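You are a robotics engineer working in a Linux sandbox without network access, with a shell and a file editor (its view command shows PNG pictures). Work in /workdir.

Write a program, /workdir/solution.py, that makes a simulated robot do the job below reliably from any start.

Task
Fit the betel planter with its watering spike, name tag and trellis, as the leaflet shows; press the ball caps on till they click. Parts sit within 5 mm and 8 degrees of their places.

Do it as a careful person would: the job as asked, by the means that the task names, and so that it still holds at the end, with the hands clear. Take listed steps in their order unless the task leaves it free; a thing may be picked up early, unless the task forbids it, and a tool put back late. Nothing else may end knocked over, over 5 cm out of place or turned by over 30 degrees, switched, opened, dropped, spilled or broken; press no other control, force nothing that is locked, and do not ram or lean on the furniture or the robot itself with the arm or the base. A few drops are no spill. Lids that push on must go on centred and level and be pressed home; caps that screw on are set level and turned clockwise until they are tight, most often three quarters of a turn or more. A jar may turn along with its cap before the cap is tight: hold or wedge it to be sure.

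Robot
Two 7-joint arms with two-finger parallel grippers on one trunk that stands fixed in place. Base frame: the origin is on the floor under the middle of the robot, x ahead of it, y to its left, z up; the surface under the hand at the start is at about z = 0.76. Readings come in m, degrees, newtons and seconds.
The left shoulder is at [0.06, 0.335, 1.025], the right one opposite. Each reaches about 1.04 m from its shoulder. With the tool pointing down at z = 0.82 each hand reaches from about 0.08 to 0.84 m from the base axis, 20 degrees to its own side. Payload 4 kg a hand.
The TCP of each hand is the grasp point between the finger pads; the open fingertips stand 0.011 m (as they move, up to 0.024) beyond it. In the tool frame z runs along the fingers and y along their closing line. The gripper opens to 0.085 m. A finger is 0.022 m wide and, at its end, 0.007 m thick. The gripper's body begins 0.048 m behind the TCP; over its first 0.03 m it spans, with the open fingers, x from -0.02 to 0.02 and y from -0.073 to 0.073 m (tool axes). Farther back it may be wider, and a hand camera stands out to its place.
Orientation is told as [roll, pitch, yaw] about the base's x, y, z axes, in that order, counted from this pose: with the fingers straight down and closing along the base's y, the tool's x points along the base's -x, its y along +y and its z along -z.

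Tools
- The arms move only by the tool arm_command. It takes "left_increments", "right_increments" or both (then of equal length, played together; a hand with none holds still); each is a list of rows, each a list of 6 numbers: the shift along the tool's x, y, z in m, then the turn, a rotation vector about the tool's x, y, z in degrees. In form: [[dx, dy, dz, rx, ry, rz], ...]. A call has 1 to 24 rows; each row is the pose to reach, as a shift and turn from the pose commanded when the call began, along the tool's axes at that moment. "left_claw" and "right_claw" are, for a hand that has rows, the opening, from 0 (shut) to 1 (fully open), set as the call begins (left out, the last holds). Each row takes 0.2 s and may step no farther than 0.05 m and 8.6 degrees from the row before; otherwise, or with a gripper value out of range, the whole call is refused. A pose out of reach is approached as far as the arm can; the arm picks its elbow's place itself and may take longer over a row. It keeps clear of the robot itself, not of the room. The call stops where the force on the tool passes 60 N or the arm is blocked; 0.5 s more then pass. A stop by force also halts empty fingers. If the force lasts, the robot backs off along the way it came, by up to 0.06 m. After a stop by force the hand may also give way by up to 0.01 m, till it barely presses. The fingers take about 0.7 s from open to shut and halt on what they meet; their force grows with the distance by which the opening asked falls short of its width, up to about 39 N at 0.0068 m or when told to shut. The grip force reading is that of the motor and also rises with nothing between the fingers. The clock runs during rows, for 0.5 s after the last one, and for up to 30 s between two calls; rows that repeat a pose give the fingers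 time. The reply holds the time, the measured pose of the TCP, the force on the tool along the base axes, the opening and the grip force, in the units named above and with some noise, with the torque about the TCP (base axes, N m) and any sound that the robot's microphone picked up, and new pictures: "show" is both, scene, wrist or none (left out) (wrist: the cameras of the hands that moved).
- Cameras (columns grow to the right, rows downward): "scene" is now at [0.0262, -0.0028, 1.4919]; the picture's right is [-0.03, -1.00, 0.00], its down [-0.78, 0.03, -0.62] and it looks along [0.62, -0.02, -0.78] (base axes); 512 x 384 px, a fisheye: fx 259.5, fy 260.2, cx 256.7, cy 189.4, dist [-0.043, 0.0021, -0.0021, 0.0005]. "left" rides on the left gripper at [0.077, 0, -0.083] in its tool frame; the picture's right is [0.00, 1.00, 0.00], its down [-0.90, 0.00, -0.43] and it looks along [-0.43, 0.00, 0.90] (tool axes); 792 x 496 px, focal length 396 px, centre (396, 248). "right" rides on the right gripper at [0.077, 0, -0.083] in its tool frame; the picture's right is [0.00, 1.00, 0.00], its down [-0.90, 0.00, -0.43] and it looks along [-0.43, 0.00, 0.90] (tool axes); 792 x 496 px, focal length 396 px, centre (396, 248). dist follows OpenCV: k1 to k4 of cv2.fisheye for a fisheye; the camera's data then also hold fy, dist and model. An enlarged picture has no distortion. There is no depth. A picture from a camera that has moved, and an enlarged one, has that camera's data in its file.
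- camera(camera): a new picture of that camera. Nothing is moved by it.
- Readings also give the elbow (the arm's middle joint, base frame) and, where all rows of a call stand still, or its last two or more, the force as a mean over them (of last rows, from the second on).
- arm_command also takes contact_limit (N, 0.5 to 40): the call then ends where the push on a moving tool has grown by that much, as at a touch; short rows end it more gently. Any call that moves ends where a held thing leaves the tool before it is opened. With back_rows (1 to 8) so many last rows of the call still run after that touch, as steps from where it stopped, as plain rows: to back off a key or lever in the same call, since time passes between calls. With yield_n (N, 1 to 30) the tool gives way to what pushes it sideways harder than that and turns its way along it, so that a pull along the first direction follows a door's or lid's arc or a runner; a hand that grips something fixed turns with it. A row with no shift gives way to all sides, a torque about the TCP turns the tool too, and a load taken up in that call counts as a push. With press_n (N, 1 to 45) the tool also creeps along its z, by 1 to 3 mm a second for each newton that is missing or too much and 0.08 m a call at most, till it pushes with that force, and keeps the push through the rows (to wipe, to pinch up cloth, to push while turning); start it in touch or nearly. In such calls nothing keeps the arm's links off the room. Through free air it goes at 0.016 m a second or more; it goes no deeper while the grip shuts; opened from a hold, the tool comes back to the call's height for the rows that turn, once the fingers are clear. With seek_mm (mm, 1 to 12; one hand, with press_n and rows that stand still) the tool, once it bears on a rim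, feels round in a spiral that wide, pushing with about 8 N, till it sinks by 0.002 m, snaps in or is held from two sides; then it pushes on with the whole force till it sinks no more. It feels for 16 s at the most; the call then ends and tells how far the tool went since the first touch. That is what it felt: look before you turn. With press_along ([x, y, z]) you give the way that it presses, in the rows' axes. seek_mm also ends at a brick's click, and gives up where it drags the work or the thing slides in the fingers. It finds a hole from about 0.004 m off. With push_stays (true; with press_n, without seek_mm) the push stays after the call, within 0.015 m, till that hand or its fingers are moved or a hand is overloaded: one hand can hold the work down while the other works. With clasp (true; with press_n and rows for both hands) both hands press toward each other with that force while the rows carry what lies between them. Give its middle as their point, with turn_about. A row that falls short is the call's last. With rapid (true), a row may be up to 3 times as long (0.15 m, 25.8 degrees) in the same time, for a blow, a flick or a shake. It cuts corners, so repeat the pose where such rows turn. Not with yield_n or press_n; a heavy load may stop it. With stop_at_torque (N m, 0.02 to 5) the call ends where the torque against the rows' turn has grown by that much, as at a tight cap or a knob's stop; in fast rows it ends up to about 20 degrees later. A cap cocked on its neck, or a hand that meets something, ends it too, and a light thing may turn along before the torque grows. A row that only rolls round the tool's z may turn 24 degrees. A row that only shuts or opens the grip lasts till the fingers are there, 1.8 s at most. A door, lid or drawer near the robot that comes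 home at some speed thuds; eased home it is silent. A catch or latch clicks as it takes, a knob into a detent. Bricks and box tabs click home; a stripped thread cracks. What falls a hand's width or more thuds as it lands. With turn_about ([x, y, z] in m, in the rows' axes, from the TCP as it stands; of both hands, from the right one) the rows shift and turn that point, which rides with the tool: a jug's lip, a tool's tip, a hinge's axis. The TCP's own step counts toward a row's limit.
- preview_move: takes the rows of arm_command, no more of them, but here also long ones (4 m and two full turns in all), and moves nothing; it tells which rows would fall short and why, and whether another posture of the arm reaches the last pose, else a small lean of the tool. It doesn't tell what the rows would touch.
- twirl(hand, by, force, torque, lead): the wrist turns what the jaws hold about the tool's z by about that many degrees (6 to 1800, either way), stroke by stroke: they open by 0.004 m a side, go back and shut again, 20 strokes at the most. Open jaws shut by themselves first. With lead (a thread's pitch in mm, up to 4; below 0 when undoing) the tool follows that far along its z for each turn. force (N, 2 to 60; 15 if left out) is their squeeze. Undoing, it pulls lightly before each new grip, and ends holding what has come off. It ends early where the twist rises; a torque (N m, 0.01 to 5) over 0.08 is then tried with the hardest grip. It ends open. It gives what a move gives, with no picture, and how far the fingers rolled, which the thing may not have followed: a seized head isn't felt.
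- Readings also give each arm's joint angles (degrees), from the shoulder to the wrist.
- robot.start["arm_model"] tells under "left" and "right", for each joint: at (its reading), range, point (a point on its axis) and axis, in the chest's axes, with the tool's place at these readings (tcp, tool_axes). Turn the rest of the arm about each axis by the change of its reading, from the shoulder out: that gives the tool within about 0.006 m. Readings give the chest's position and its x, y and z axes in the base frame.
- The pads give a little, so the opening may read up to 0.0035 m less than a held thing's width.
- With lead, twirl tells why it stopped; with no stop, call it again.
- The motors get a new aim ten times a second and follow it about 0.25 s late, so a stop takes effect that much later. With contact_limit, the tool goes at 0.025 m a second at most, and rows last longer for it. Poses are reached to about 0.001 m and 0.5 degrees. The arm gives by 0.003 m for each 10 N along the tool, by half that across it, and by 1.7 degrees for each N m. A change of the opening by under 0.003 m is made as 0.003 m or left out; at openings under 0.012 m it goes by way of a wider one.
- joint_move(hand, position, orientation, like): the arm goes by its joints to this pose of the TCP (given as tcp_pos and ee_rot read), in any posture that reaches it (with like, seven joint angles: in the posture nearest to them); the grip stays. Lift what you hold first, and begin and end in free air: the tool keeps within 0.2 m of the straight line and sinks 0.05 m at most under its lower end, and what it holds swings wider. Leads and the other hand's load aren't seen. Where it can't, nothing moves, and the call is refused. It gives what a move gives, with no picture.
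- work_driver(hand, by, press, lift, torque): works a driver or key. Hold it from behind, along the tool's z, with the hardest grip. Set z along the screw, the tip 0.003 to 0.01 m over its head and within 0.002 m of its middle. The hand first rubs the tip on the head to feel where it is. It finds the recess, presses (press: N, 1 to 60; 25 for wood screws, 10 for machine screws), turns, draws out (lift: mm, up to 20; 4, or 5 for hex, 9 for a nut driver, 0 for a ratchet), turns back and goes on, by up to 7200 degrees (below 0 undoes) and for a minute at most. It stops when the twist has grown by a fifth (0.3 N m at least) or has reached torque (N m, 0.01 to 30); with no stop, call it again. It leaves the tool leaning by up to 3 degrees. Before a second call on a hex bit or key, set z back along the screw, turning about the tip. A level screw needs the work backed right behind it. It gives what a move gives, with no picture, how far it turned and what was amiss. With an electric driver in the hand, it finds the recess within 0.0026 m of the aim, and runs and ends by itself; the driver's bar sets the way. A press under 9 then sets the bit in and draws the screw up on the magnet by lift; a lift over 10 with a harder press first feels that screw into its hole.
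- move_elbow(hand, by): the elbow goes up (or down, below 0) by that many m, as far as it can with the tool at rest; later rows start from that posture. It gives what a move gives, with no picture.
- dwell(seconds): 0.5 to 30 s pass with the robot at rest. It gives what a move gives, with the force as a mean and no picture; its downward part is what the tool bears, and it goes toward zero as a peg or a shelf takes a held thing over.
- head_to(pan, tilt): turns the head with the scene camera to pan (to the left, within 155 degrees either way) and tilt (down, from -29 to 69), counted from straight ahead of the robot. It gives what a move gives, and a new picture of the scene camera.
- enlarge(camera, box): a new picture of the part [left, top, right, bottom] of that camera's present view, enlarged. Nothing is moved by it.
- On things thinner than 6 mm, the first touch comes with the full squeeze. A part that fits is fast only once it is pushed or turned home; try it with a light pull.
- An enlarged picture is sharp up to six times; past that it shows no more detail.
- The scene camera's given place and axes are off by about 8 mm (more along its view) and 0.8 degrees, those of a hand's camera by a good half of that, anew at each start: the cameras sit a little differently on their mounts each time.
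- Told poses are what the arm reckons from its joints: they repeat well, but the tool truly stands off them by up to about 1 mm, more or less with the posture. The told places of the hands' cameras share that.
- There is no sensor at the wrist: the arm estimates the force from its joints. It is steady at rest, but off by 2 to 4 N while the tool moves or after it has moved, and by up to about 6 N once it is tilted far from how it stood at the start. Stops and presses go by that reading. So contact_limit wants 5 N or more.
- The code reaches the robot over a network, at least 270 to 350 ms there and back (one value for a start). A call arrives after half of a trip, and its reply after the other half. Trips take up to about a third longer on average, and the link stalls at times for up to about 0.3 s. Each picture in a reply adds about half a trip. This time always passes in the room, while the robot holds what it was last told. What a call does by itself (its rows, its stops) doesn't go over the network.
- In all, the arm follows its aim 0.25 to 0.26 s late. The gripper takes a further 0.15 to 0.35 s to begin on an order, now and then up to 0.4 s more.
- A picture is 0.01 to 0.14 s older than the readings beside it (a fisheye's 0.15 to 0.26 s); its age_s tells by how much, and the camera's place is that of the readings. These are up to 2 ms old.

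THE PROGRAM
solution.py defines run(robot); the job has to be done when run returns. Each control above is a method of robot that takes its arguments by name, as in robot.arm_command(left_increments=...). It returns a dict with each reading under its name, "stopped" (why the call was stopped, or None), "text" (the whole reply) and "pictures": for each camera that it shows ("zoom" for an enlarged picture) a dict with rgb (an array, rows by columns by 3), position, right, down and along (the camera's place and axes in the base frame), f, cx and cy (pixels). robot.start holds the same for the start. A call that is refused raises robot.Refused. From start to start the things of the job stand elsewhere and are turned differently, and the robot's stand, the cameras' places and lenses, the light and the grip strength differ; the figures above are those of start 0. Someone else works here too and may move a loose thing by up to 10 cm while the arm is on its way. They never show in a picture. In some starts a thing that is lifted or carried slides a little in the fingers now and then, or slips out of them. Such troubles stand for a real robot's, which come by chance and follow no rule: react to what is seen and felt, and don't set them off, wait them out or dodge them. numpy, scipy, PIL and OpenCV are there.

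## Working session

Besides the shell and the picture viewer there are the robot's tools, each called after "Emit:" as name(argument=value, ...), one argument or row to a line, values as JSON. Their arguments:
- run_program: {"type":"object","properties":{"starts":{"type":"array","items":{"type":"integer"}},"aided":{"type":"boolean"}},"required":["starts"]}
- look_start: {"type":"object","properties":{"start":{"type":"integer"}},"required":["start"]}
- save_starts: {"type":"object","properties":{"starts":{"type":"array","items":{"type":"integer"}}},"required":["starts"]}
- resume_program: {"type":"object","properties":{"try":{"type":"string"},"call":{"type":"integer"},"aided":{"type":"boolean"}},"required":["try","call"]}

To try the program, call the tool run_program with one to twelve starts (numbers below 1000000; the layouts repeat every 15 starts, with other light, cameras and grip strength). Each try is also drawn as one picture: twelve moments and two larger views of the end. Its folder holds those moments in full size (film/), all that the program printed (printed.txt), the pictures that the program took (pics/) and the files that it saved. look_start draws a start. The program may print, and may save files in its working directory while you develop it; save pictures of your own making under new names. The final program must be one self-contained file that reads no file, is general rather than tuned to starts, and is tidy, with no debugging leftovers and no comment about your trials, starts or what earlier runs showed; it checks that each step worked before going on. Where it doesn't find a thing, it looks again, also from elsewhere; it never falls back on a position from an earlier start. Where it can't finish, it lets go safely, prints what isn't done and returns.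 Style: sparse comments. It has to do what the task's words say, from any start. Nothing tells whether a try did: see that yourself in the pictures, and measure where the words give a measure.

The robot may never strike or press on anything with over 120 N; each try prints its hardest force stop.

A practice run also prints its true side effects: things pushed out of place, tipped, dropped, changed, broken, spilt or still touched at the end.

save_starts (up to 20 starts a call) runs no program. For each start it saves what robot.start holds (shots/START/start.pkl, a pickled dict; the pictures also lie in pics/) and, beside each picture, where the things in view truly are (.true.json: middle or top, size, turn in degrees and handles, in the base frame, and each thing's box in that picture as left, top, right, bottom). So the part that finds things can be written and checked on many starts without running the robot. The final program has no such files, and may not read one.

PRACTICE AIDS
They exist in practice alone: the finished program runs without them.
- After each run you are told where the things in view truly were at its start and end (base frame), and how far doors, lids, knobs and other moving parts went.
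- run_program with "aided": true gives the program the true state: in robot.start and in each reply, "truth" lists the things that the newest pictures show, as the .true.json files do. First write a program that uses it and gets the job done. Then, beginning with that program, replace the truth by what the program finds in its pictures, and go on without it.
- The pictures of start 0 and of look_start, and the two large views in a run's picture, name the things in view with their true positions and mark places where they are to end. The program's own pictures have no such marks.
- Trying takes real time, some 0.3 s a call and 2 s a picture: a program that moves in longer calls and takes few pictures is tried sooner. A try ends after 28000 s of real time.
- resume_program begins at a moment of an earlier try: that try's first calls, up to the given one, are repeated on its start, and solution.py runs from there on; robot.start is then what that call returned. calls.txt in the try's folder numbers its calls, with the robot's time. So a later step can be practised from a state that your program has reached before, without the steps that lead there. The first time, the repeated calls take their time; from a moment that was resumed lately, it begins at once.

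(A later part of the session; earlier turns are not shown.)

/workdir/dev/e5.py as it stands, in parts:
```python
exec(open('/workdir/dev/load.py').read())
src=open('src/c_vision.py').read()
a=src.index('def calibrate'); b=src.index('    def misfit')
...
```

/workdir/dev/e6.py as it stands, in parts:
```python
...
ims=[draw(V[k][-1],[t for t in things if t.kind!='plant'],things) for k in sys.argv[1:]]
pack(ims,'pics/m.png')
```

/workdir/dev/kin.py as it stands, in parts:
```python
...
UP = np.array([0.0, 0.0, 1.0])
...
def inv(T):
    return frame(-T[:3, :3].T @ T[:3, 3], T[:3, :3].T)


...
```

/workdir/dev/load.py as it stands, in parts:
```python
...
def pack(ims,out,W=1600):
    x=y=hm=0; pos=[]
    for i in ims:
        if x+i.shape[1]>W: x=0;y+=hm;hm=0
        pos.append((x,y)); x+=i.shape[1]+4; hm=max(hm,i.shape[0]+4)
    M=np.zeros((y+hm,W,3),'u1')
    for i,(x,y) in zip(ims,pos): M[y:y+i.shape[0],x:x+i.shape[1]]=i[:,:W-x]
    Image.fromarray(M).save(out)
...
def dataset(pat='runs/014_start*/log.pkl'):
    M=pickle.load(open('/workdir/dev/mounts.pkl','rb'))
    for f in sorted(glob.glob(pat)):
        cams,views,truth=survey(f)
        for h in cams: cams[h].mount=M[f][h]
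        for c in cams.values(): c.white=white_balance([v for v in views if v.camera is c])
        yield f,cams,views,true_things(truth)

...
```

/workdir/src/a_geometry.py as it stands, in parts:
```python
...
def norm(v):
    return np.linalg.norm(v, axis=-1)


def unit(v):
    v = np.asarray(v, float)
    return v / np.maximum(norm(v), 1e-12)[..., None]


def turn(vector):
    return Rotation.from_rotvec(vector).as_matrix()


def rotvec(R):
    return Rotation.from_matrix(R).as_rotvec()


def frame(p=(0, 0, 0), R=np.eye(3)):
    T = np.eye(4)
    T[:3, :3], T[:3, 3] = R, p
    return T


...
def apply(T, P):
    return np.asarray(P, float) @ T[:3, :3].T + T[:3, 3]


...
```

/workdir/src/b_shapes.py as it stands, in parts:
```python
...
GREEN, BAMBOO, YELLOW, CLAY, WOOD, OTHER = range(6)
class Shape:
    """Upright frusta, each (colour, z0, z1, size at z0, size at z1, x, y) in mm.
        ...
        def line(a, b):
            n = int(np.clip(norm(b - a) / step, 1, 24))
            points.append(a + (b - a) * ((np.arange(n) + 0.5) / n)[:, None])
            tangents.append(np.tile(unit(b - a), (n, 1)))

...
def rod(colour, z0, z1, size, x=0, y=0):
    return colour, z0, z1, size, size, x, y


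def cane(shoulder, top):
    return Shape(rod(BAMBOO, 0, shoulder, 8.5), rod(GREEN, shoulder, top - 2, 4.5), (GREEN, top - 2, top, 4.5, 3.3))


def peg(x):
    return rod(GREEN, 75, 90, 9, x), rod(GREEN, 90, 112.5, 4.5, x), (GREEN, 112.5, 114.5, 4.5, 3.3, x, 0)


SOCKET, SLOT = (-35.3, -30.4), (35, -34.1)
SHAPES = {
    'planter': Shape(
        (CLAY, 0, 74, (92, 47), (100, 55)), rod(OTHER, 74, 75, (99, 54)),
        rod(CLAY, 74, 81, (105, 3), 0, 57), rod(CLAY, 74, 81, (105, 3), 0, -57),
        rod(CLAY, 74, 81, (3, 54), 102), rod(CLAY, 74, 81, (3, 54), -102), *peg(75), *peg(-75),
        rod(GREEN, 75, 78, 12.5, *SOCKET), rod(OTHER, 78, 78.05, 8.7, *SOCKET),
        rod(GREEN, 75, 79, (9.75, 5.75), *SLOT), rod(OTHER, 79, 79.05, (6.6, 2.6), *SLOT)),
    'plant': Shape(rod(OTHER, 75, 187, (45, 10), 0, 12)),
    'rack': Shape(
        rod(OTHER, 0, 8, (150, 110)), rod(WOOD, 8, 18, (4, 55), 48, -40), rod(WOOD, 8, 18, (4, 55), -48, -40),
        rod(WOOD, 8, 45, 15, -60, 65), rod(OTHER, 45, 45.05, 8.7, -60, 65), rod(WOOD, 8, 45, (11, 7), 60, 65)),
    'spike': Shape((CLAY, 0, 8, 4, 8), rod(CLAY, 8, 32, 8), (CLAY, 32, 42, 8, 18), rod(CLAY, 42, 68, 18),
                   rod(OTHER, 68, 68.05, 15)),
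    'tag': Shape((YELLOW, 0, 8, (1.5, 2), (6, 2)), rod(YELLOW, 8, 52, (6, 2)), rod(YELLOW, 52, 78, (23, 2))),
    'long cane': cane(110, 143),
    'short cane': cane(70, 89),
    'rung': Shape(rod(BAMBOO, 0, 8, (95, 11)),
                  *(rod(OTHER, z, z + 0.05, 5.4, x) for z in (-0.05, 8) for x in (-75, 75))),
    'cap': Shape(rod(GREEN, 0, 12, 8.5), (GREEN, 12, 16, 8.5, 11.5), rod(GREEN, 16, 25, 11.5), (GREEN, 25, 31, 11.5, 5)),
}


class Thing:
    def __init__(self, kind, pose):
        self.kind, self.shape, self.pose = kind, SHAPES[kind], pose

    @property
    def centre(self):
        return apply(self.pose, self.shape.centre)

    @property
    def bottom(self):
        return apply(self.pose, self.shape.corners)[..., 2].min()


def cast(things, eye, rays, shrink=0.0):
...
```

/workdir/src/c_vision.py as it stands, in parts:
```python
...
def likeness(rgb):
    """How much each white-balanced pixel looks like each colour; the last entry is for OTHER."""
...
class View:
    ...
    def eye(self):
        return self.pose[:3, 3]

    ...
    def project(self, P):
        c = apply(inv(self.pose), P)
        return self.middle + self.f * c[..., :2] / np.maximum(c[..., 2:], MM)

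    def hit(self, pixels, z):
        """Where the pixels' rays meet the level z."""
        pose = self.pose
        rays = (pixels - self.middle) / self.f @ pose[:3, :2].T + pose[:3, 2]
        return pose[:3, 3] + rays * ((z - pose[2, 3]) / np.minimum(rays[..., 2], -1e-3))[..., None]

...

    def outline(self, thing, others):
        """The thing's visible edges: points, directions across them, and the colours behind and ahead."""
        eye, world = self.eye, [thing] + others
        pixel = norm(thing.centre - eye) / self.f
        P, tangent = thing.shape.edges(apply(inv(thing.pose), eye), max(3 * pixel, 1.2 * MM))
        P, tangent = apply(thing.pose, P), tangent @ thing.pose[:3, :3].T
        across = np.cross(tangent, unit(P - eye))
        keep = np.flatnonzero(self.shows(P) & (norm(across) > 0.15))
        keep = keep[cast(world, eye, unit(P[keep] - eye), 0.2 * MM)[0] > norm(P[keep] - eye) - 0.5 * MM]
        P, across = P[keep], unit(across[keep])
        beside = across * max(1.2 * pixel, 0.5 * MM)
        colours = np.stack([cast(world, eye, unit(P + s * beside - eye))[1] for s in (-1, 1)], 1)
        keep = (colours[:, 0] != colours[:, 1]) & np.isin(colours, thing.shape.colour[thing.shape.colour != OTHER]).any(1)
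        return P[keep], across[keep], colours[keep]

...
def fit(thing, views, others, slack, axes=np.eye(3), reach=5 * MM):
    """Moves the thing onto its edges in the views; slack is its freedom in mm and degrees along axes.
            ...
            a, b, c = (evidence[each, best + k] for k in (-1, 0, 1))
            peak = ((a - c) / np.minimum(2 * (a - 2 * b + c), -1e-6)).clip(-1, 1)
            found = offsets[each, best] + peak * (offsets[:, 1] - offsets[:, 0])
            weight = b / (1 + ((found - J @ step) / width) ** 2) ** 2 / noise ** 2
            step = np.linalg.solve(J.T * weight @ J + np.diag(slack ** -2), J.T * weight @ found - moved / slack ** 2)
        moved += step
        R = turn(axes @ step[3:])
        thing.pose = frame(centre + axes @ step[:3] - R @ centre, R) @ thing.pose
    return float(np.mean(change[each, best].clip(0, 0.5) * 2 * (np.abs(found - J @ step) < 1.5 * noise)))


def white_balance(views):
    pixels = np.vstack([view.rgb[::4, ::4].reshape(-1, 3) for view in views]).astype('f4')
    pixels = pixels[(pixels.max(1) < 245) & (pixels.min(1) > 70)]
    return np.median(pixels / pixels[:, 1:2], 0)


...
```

```bash
cd /workdir && python - <<'E'
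s=open('src/b_shapes.py').read()
a=s.index('def peg(x)'); b=s.index('class Thing')
s=s[:a]+'''def peg(x):
    return rod(GREEN, 75, 90, 9, x), rod(GREEN, 90, 113, 4.5, x), (GREEN, 113, 115, 4.5, 3.3, x, 0)


SOCKET, SLOT = (-36, -30), (34, -34)
SHAPES = {
    'planter': Shape(
        (CLAY, 0, 74, (96, 51), (103, 57)), rod(OTHER, 74, 75, (98, 52)),
        rod(CLAY, 74, 82, (105, 4), 0, 56), rod(CLAY, 74, 82, (105, 4), 0, -56),
        rod(CLAY, 74, 82, (3.5, 52), 101.5), rod(CLAY, 74, 82, (3.5, 52), -101.5), *peg(75), *peg(-75),
        rod(GREEN, 75, 80, 12.6, *SOCKET), rod(OTHER, 80, 80.05, 8.6, *SOCKET),
        rod(GREEN, 75, 80.5, (9.5, 5.5), *SLOT), rod(OTHER, 80.5, 80.55, (6.5, 2.5), *SLOT)),
    'plant': Shape(rod(OTHER, 75, 105, 4, 0, 10), rod(OTHER, 105, 187, (45, 10), 0, 12)),
    'rack': Shape(
        rod(OTHER, 0, 8, (150, 110)), rod(WOOD, 8, 18, (4, 55), 50, -40), rod(WOOD, 8, 18, (4, 55), -50, -40),
        rod(WOOD, 8, 45, 14.7, -60, 65), rod(OTHER, 45, 45.05, 8.7, -60, 65), rod(WOOD, 8, 38, (12.5, 8.3), 60, 65)),
    'spike': Shape((CLAY, 0, 11, 4, 8), rod(CLAY, 11, 31, 8), (CLAY, 31, 44, 8, 18), rod(CLAY, 44, 68, 18),
                   rod(OTHER, 68, 68.05, 14.8)),
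    'tag': Shape((YELLOW, 0, 8, (1.5, 2), (6, 2)), rod(YELLOW, 8, 52, (6, 2)), rod(YELLOW, 52, 78, (23, 2))),
    'long cane': cane(110, 143),
    'short cane': cane(70, 89),
    'rung': Shape(rod(BAMBOO, 0, 8, (95, 11)),
                  *(rod(OTHER, z, z + 0.05, 5.4, x) for z in (-0.05, 8) for x in (-75, 75))),
    'cap': Shape(rod(GREEN, 0, 12, 8.5), (GREEN, 12, 16, 8.5, 11.3), rod(GREEN, 16, 25.5, 11.3),
                 (GREEN, 25.5, 31, 11.3, 4.5)),
}

# Per kind: its main colour, and the ways it can rest as (roll, tilt, step between the yaws to try).
LOOKS = {
    'planter': (CLAY, [(0, 0, 6)]),
    'rack': (WOOD, [(0, 0, 6)]),
    'spike': (CLAY, [(0, 0, 360), (0, 180, 360), (0, 75, 20)]),
    'tag': (YELLOW, [(0, 0, 12), (90, 0, 15)]),
    'long cane': (BAMBOO, [(0, 0, 360), (0, 90, 8)]),
    'short cane': (BAMBOO, [(0, 0, 360), (0, 90, 12)]),
    'rung': (BAMBOO, [(0, 0, 7), (90, 0, 7)]),
    'cap': (GREEN, [(0, 0, 360), (0, 180, 360), (0, 92, 30), (0, 141, 45)]),
}


'''+s[b:]
open('src/b_shapes.py','w').write(s)
s=open('src/c_vision.py').read()
s=s.replace('''    def outline(self''','''    def paint(self, thing, scale):
        """The thing's pieces as (colour, polygon), farthest first."""
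        shape = thing.shape
        order = np.argsort(-np.abs(shape.z.mean(1) - apply(inv(thing.pose), self.eye)[2]))
        corners = (self.project(apply(thing.pose, shape.corners)).clip(-2000, 3000) + 0.5) * scale - 0.5
        return [(int(shape.colour[i]), cv2.convexHull(corners[i].round().astype('i4'))[:, 0]) for i in order]

    def outline(self''')
s=s.replace('''def white_balance(''','''def guesses(kind, view, others, levels):
    """Resting poses of such a thing that match the colours which the other things leave unexplained."""
    main, rests = LOOKS[kind]
    shape = SHAPES[kind]
    scale = min(1.0, (view.eye[2] - levels[0]) / view.f / (MM + shape.radius / 70))
    like = likeness(cv2.resize(view.image, None, fx=scale, fy=scale, interpolation=cv2.INTER_AREA))
    for other in others:
        for colour, polygon in view.paint(other, scale):
            if colour == main:
                covered = cv2.fillConvexPoly(np.zeros(like.shape[:2], 'u1'), polygon, 1)
                like[cv2.dilate(covered, np.ones((3, 3))) > 0] *= 0.4
    colours = sorted(set(shape.colour) - {OTHER})
    _, _, stats, middles = cv2.connectedComponentsWithStats((like[..., main] > 0.55).astype('u1'))
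    found = []
    for blob in 1 + np.argsort(-stats[1:, 4])[:8]:
        for level in levels:
            pixel = (middles[blob] + 0.5) / scale - 0.5
            spot = view.hit(pixel, level)
            if stats[blob, 4] < 12 or not (0.3 < spot[0] < 1.05 and abs(spot[1]) < 0.9):
                continue
            for roll, tilt, step in rests:
                best = 0.1, None
                for yaw in range(0, 360, step):
                    R = turn(UP * yaw * DEG) @ turn(EY * tilt * DEG) @ turn(EX * roll * DEG)
                    z = level - ((shape.corners - shape.centre) @ R[2]).min()
                    thing = Thing(kind, frame(view.hit(pixel, z) - R @ shape.centre, R))
                    score, shift = match(view.paint(thing, scale), like, colours, stats[blob])
                    if score > best[0]:
                        best = score, frame(view.hit(pixel + shift / scale, z) - R @ shape.centre, R)
                if best[1] is not None:
                    found.append(best)
    return found


def match(polygons, like, colours, blob):
    """Slides painted polygons over a blob; returns the best score and its shift."""
    points = np.vstack([p for _, p in polygons])
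    corner, size = points.min(0) - 3, np.ptp(points, axis=0) + 7
    if size.max() > 400:
        return 0.0, None
    stencil = np.full(size[::-1], OTHER, 'u1')
    for colour, polygon in polygons:
        cv2.fillConvexPoly(stencil, polygon - corner, colour)
    play = np.minimum(np.abs(blob[2:4] - size) // 2 + size // 6 + 2, 80)
    window, score = tuple(int(n) for n in size + 2 * play), 0
    for colour in colours:
        inside = (stencil == colour).astype('f4')
        seen = cv2.warpAffine(like[..., colour], np.c_[np.eye(2), play - corner], window, flags=cv2.INTER_NEAREST)
        score = score + cv2.matchTemplate(seen, 2 * inside - 0.7 * cv2.dilate(inside, np.ones((7, 7))), cv2.TM_CCORR)
    _, best, _, at = cv2.minMaxLoc(score)
    return best / 1.3 / max((stencil != OTHER).sum(), 1), at - play


def find(kind, views, others, levels, count=1):
    """Up to count things of this kind that the views show besides the others, the surest first."""
    poses = sorted((g for view in views for g in guesses(kind, view, others, levels)), key=lambda g: -g[0])
    tried, fitted = [], []
    for _, pose in poses:
        thing = Thing(kind, pose)
        if len(tried) < 6 + 4 * count and not any(
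                norm(thing.centre - centre) < 6 * MM and norm(rotvec(pose[:3, :3] @ R.T)) < 25 * DEG for centre, R in tried):
            tried.append((thing.centre, pose[:3, :3]))
            lean = 0.3 if kind in ('planter', 'rack') else 8
            fit(thing, views, others, (10, 10, 8, lean, lean, 10), reach=9 * MM)
            fitted.append((fit(thing, views, others, (3, 3, 3, lean, lean, 5), reach=3 * MM), thing))
    things = []
    for support, thing in sorted(fitted, key=lambda f: -f[0]):
        if support > 0.4 and len(things) < count and all(norm(thing.centre - t.centre) > 16 * MM for t in things):
            things.append(thing); thing.support = support
    find.debug = fitted
    return things


def white_balance(''')
s=s.replace("return float(np.mean(change[each, best].clip(0, 0.5) * 2 * (np.abs(found - J @ step) < 1.5 * noise)))","return np.sum(change[each, best].clip(0, 0.5) * 2 * (np.abs(found - J @ step) < 1.5 * noise)) / (len(J) + 10)")
open('src/c_vision.py','w').write(s)
E
cat > dev/e8.py <<'E'
exec(open('/workdir/dev/load.py').read())
for f,cams,views,things in dataset(sys.argv[1]):
    print(f); world=[]; vs=[views[i] for i in (4,5,6,7,8,9,10,11)]
    for kind,n,lv in (('planter',1,0),('rack',1,0),('rung',2,18),('long cane',2,8),('short cane',2,8),('tag',1,8),('spike',1,4),('cap',2,4)):
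        t0=time.time(); got=find(kind,vs,world,[0.76+lv*MM],n); world+=got; line=f' {kind} {time.time()-t0:.1f}s'
        for g in got:
            tr=min([t for t in things if t.kind==kind],key=lambda t:norm(t.centre-g.centre))
            ax=0 if kind in('planter','rack','tag','rung') else 2
            line+=f' | {g.support:.2f} d={norm(g.centre-tr.centre)*1e3:.1f} a={np.degrees(np.arccos(np.clip(g.pose[:3,ax]@tr.pose[:3,ax],-1,1))):.1f}'
        rest=[s for s,t in find.debug if all(norm(t.centre-g.centre)>0.016 or (abs(t.pose[:3,2]@g.pose[:3,2])<0.9 if kind not in('planter','rack') else t.pose[:3,0]@g.pose[:3,0]<0.9) for g in got)]
        print(line,'next',round(max(rest+[0]),2),'' if len(got)==n else 'MISSING')
        if kind=='planter' and got: world.append(Thing('plant',got[0].pose))
E
python dev/e8.py 'runs/014_start[016]/log.pkl'
```

```text
runs/014_start0/log.pkl
 planter 14.1s | 0.86 d=1.1 a=0.3 next 0.68 
 rack 4.6s | 0.62 d=1.7 a=0.4 next 0.36 
 rung 7.5s | 0.71 d=1.3 a=0.1 | 0.66 d=1.5 a=179.8 next 0.63 
 long cane 5.3s | 0.96 d=1.0 a=0.2 | 0.95 d=1.1 a=0.2 next 0.42 
 short cane 4.5s | 0.96 d=1.1 a=0.2 | 0.87 d=1.0 a=0.5 next 0.27 
 tag 1.7s | 0.78 d=4.7 a=176.4 next 0.09 
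 spike 3.4s | 0.57 d=1.6 a=0.4 next 0.38 
 cap 4.1s | 0.94 d=0.6 a=2.4 | 0.88 d=0.9 a=1.8 next 0.89 
runs/014_start1/log.pkl
 planter 13.2s | 0.88 d=0.3 a=0.1 next 0.71 
 rack 6.8s | 0.65 d=0.7 a=0.5 next 0.2 
 rung 7.7s | 0.75 d=0.8 a=0.4 | 0.70 d=1.4 a=1.1 next 0.59 
 long cane 4.7s | 0.96 d=0.3 a=0.1 | 0.93 d=0.5 a=0.3 next 0.58 
 short cane 3.5s | 0.95 d=0.4 a=0.1 | 0.94 d=0.6 a=0.3 next 0.29 
 tag 1.5s | 0.87 d=2.2 a=179.0 next 0.21 
 spike 3.6s | 0.76 d=38.8 a=173.0 next 0.49 
 cap 3.8s | 0.95 d=0.8 a=40.4 | 0.91 d=1.3 a=2.9 next 0.86 
runs/014_start6/log.pkl
 planter 13.3s | 0.85 d=1.0 a=0.6 next 0.65 
 rack 5.7s | 0.67 d=1.4 a=0.3 next 0.19 
 rung 7.2s | 0.84 d=0.8 a=179.8 | 0.82 d=0.8 a=179.8 next 0.73 
 long cane 4.2s | 0.96 d=2.0 a=0.4 | 0.92 d=1.4 a=0.1 next 0.45 
 short cane 3.6s | 0.94 d=2.6 a=0.4 | 0.93 d=2.1 a=0.5 next 0.43 
 tag 2.7s | 0.95 d=0.7 a=179.5 next 0.33 
 spike 4.1s | 0.63 d=1.3 a=0.2 next 0.24 
 cap 3.4s | 0.91 d=2.3 a=2.5 | 0.89 d=3.0 a=2.7 next 0.89 
```

```bash
cd /workdir && python -m cProfile -s tottime dev/e8.py 'runs/014_start0/log.pkl' | head -40
```

```text
runs/014_start0/log.pkl
 planter 16.6s | 0.86 d=1.1 a=0.3 next 0.68 
 rack 5.8s | 0.62 d=1.7 a=0.4 next 0.36 
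 rung 8.8s | 0.71 d=1.3 a=0.1 | 0.66 d=1.5 a=179.8 next 0.63 
 long cane 6.6s | 0.96 d=1.0 a=0.2 | 0.95 d=1.1 a=0.2 next 0.42 
 short cane 6.2s | 0.96 d=1.1 a=0.2 | 0.87 d=1.0 a=0.5 next 0.27 
 tag 2.5s | 0.78 d=4.7 a=176.4 next 0.09 
 spike 5.2s | 0.57 d=1.6 a=0.4 next 0.38 
 cap 6.1s | 0.94 d=0.6 a=2.4 | 0.88 d=0.9 a=1.8 next 0.89 
         31389939 function calls (31373270 primitive calls) in 59.075 seconds

   Ordered by: internal time

   ncalls  tottime  percall  cumtime  percall filename:lineno(function)
    18658    8.094    0.000    8.094    0.000 {matchTemplate}
   681030    5.598    0.000    5.598    0.000 {method 'reduce' of 'numpy.ufunc' objects}
   194578    2.756    0.000    3.831    0.000 _index_tricks_impl.py:344(__getitem__)
    14140    2.404    0.000    6.083    0.000 src:113(cast)
    18658    2.289    0.000    2.289    0.000 {warpAffine}
   506427    2.096    0.000    4.121    0.000 _linalg.py:2623(norm)
   149414    1.959    0.000    7.104    0.000 src:127(line)
   126848    1.948    0.000    6.791    0.000 numeric.py:1556(cross)
     3328    1.817    0.001    2.340    0.001 src:255(likeness)
     5696    1.745    0.000   14.004    0.002 src:123(edges)
   761090    1.721    0.000    2.702    0.000 numeric.py:1420(normalize_axis_tuple)
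   380544    1.152    0.000    4.375    0.000 numeric.py:1482(moveaxis)
    13370    1.077    0.000   13.185    0.001 src:416(match)
   204459    1.039    0.000    1.092    0.000 src:57(apply)
    17088    0.977    0.000   15.881    0.001 src:211(cast)
     5696    0.908    0.000    1.663    0.000 src:303(shows)
      178    0.854    0.005   39.897    0.224 src:348(fit)
     3264    0.775    0.000    3.588    0.001 src:332(edge_evidence)
   183590    0.731    0.000    2.281    0.000 src:26(unit)
     5696    0.728    0.000   34.581    0.006 src:317(outline)
   224166    0.710    0.000    0.725    0.000 _methods.py:98(_clip)
   149414    0.683    0.000    1.255    0.000 _shape_base_impl.py:1211(tile)
       64    0.601    0.009   17.707    0.277 src:382(guesses)
  2835478    0.575    0.000    0.575    0.000 {built-in method builtins.isinstance}
   506427    0.503    0.000    4.700    0.000 src:22(norm)
3586653/3585334    0.496    0.000    0.497    0.000 {built-in method builtins.len}
```

```bash
cd /workdir && cat > dev/e9.py <<'E'
exec(open('/workdir/dev/load.py').read())
ims=[]
for f,cams,views,things in dataset():
    sift=cv2.SIFT_create(1500,contrastThreshold=0.02); F=[]
    for v in views:
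        k,d=sift.detectAndCompute(cv2.cvtColor(v.rgb,cv2.COLOR_RGB2GRAY),None); F.append((v,np.array([a.pt for a in k])-0.25,d))
    pts=[]
    for (a,ua,da),(b,ub,db) in itertools.combinations(F,2):
        m=np.array([(m.queryIdx,m.trainIdx) for m,n in cv2.BFMatcher().knnMatch(da,db,k=2) if m.distance<0.75*n.distance]).reshape(-1,2)
        if not len(m): continue
        ra=unit((ua[m[:,0]]-a.middle)/a.f@a.pose[:3,:2].T+a.pose[:3,2]); rb=unit((ub[m[:,1]]-b.middle)/b.f@b.pose[:3,:2].T+b.pose[:3,2])
        n=np.cross(ra,rb); d=b.eye-a.eye
        t=(np.cross(d,rb)*n).sum(1)/(n*n).sum(1); miss=np.abs(unit(n)@d)
        P=a.eye+ra*t[:,None]; pts.append(P[(miss<0.002)&(norm(n)>0.12)&(t>0.2)&(P[:,2]>0.775)&(P[:,0]<1.3)])
    P=np.vstack(pts); pl=[t for t in things if t.kind=='planter'][0].centre
    im=np.zeros((420,520,3),'u1')
    for p in P:
        c=cv2.applyColorMap(np.uint8([[np.clip((p[2]-0.76)/0.28*255,0,255)]]),cv2.COLORMAP_JET)[0,0][::-1].tolist()
        cv2.circle(im,(int(260-p[1]*330),int(300-(p[0]-0.4)*330)),1,c,-1)
        if abs(p[1]-pl[1])<0.1: cv2.circle(im,(int(100+(p[0]-0.5)*330),int(415-(p[2]-0.76)*330)),1,c,-1)
    for d in (0,0.1,0.2,0.3): y=int(300-(pl[0]+d-0.4)*330); cv2.line(im,(0,y),(520,y),(70,70,70)); x=int(100+(pl[0]+d-0.5)*330); cv2.line(im,(x,320),(x,420),(70,70,70))
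    cv2.circle(im,(int(260-pl[1]*330),int(300-(pl[0]-0.4)*330)),8,(255,255,255),1); cv2.putText(im,f[9:17],(5,15),0,0.5,(255,255,255))
    ims.append(im)
pack(ims,'pics/m.png')
E
python dev/e9.py; grep -h -o '"name": "leaflet"[^}]*' shots/*/pics/*.true.json | head
```

```text
(no output)
```

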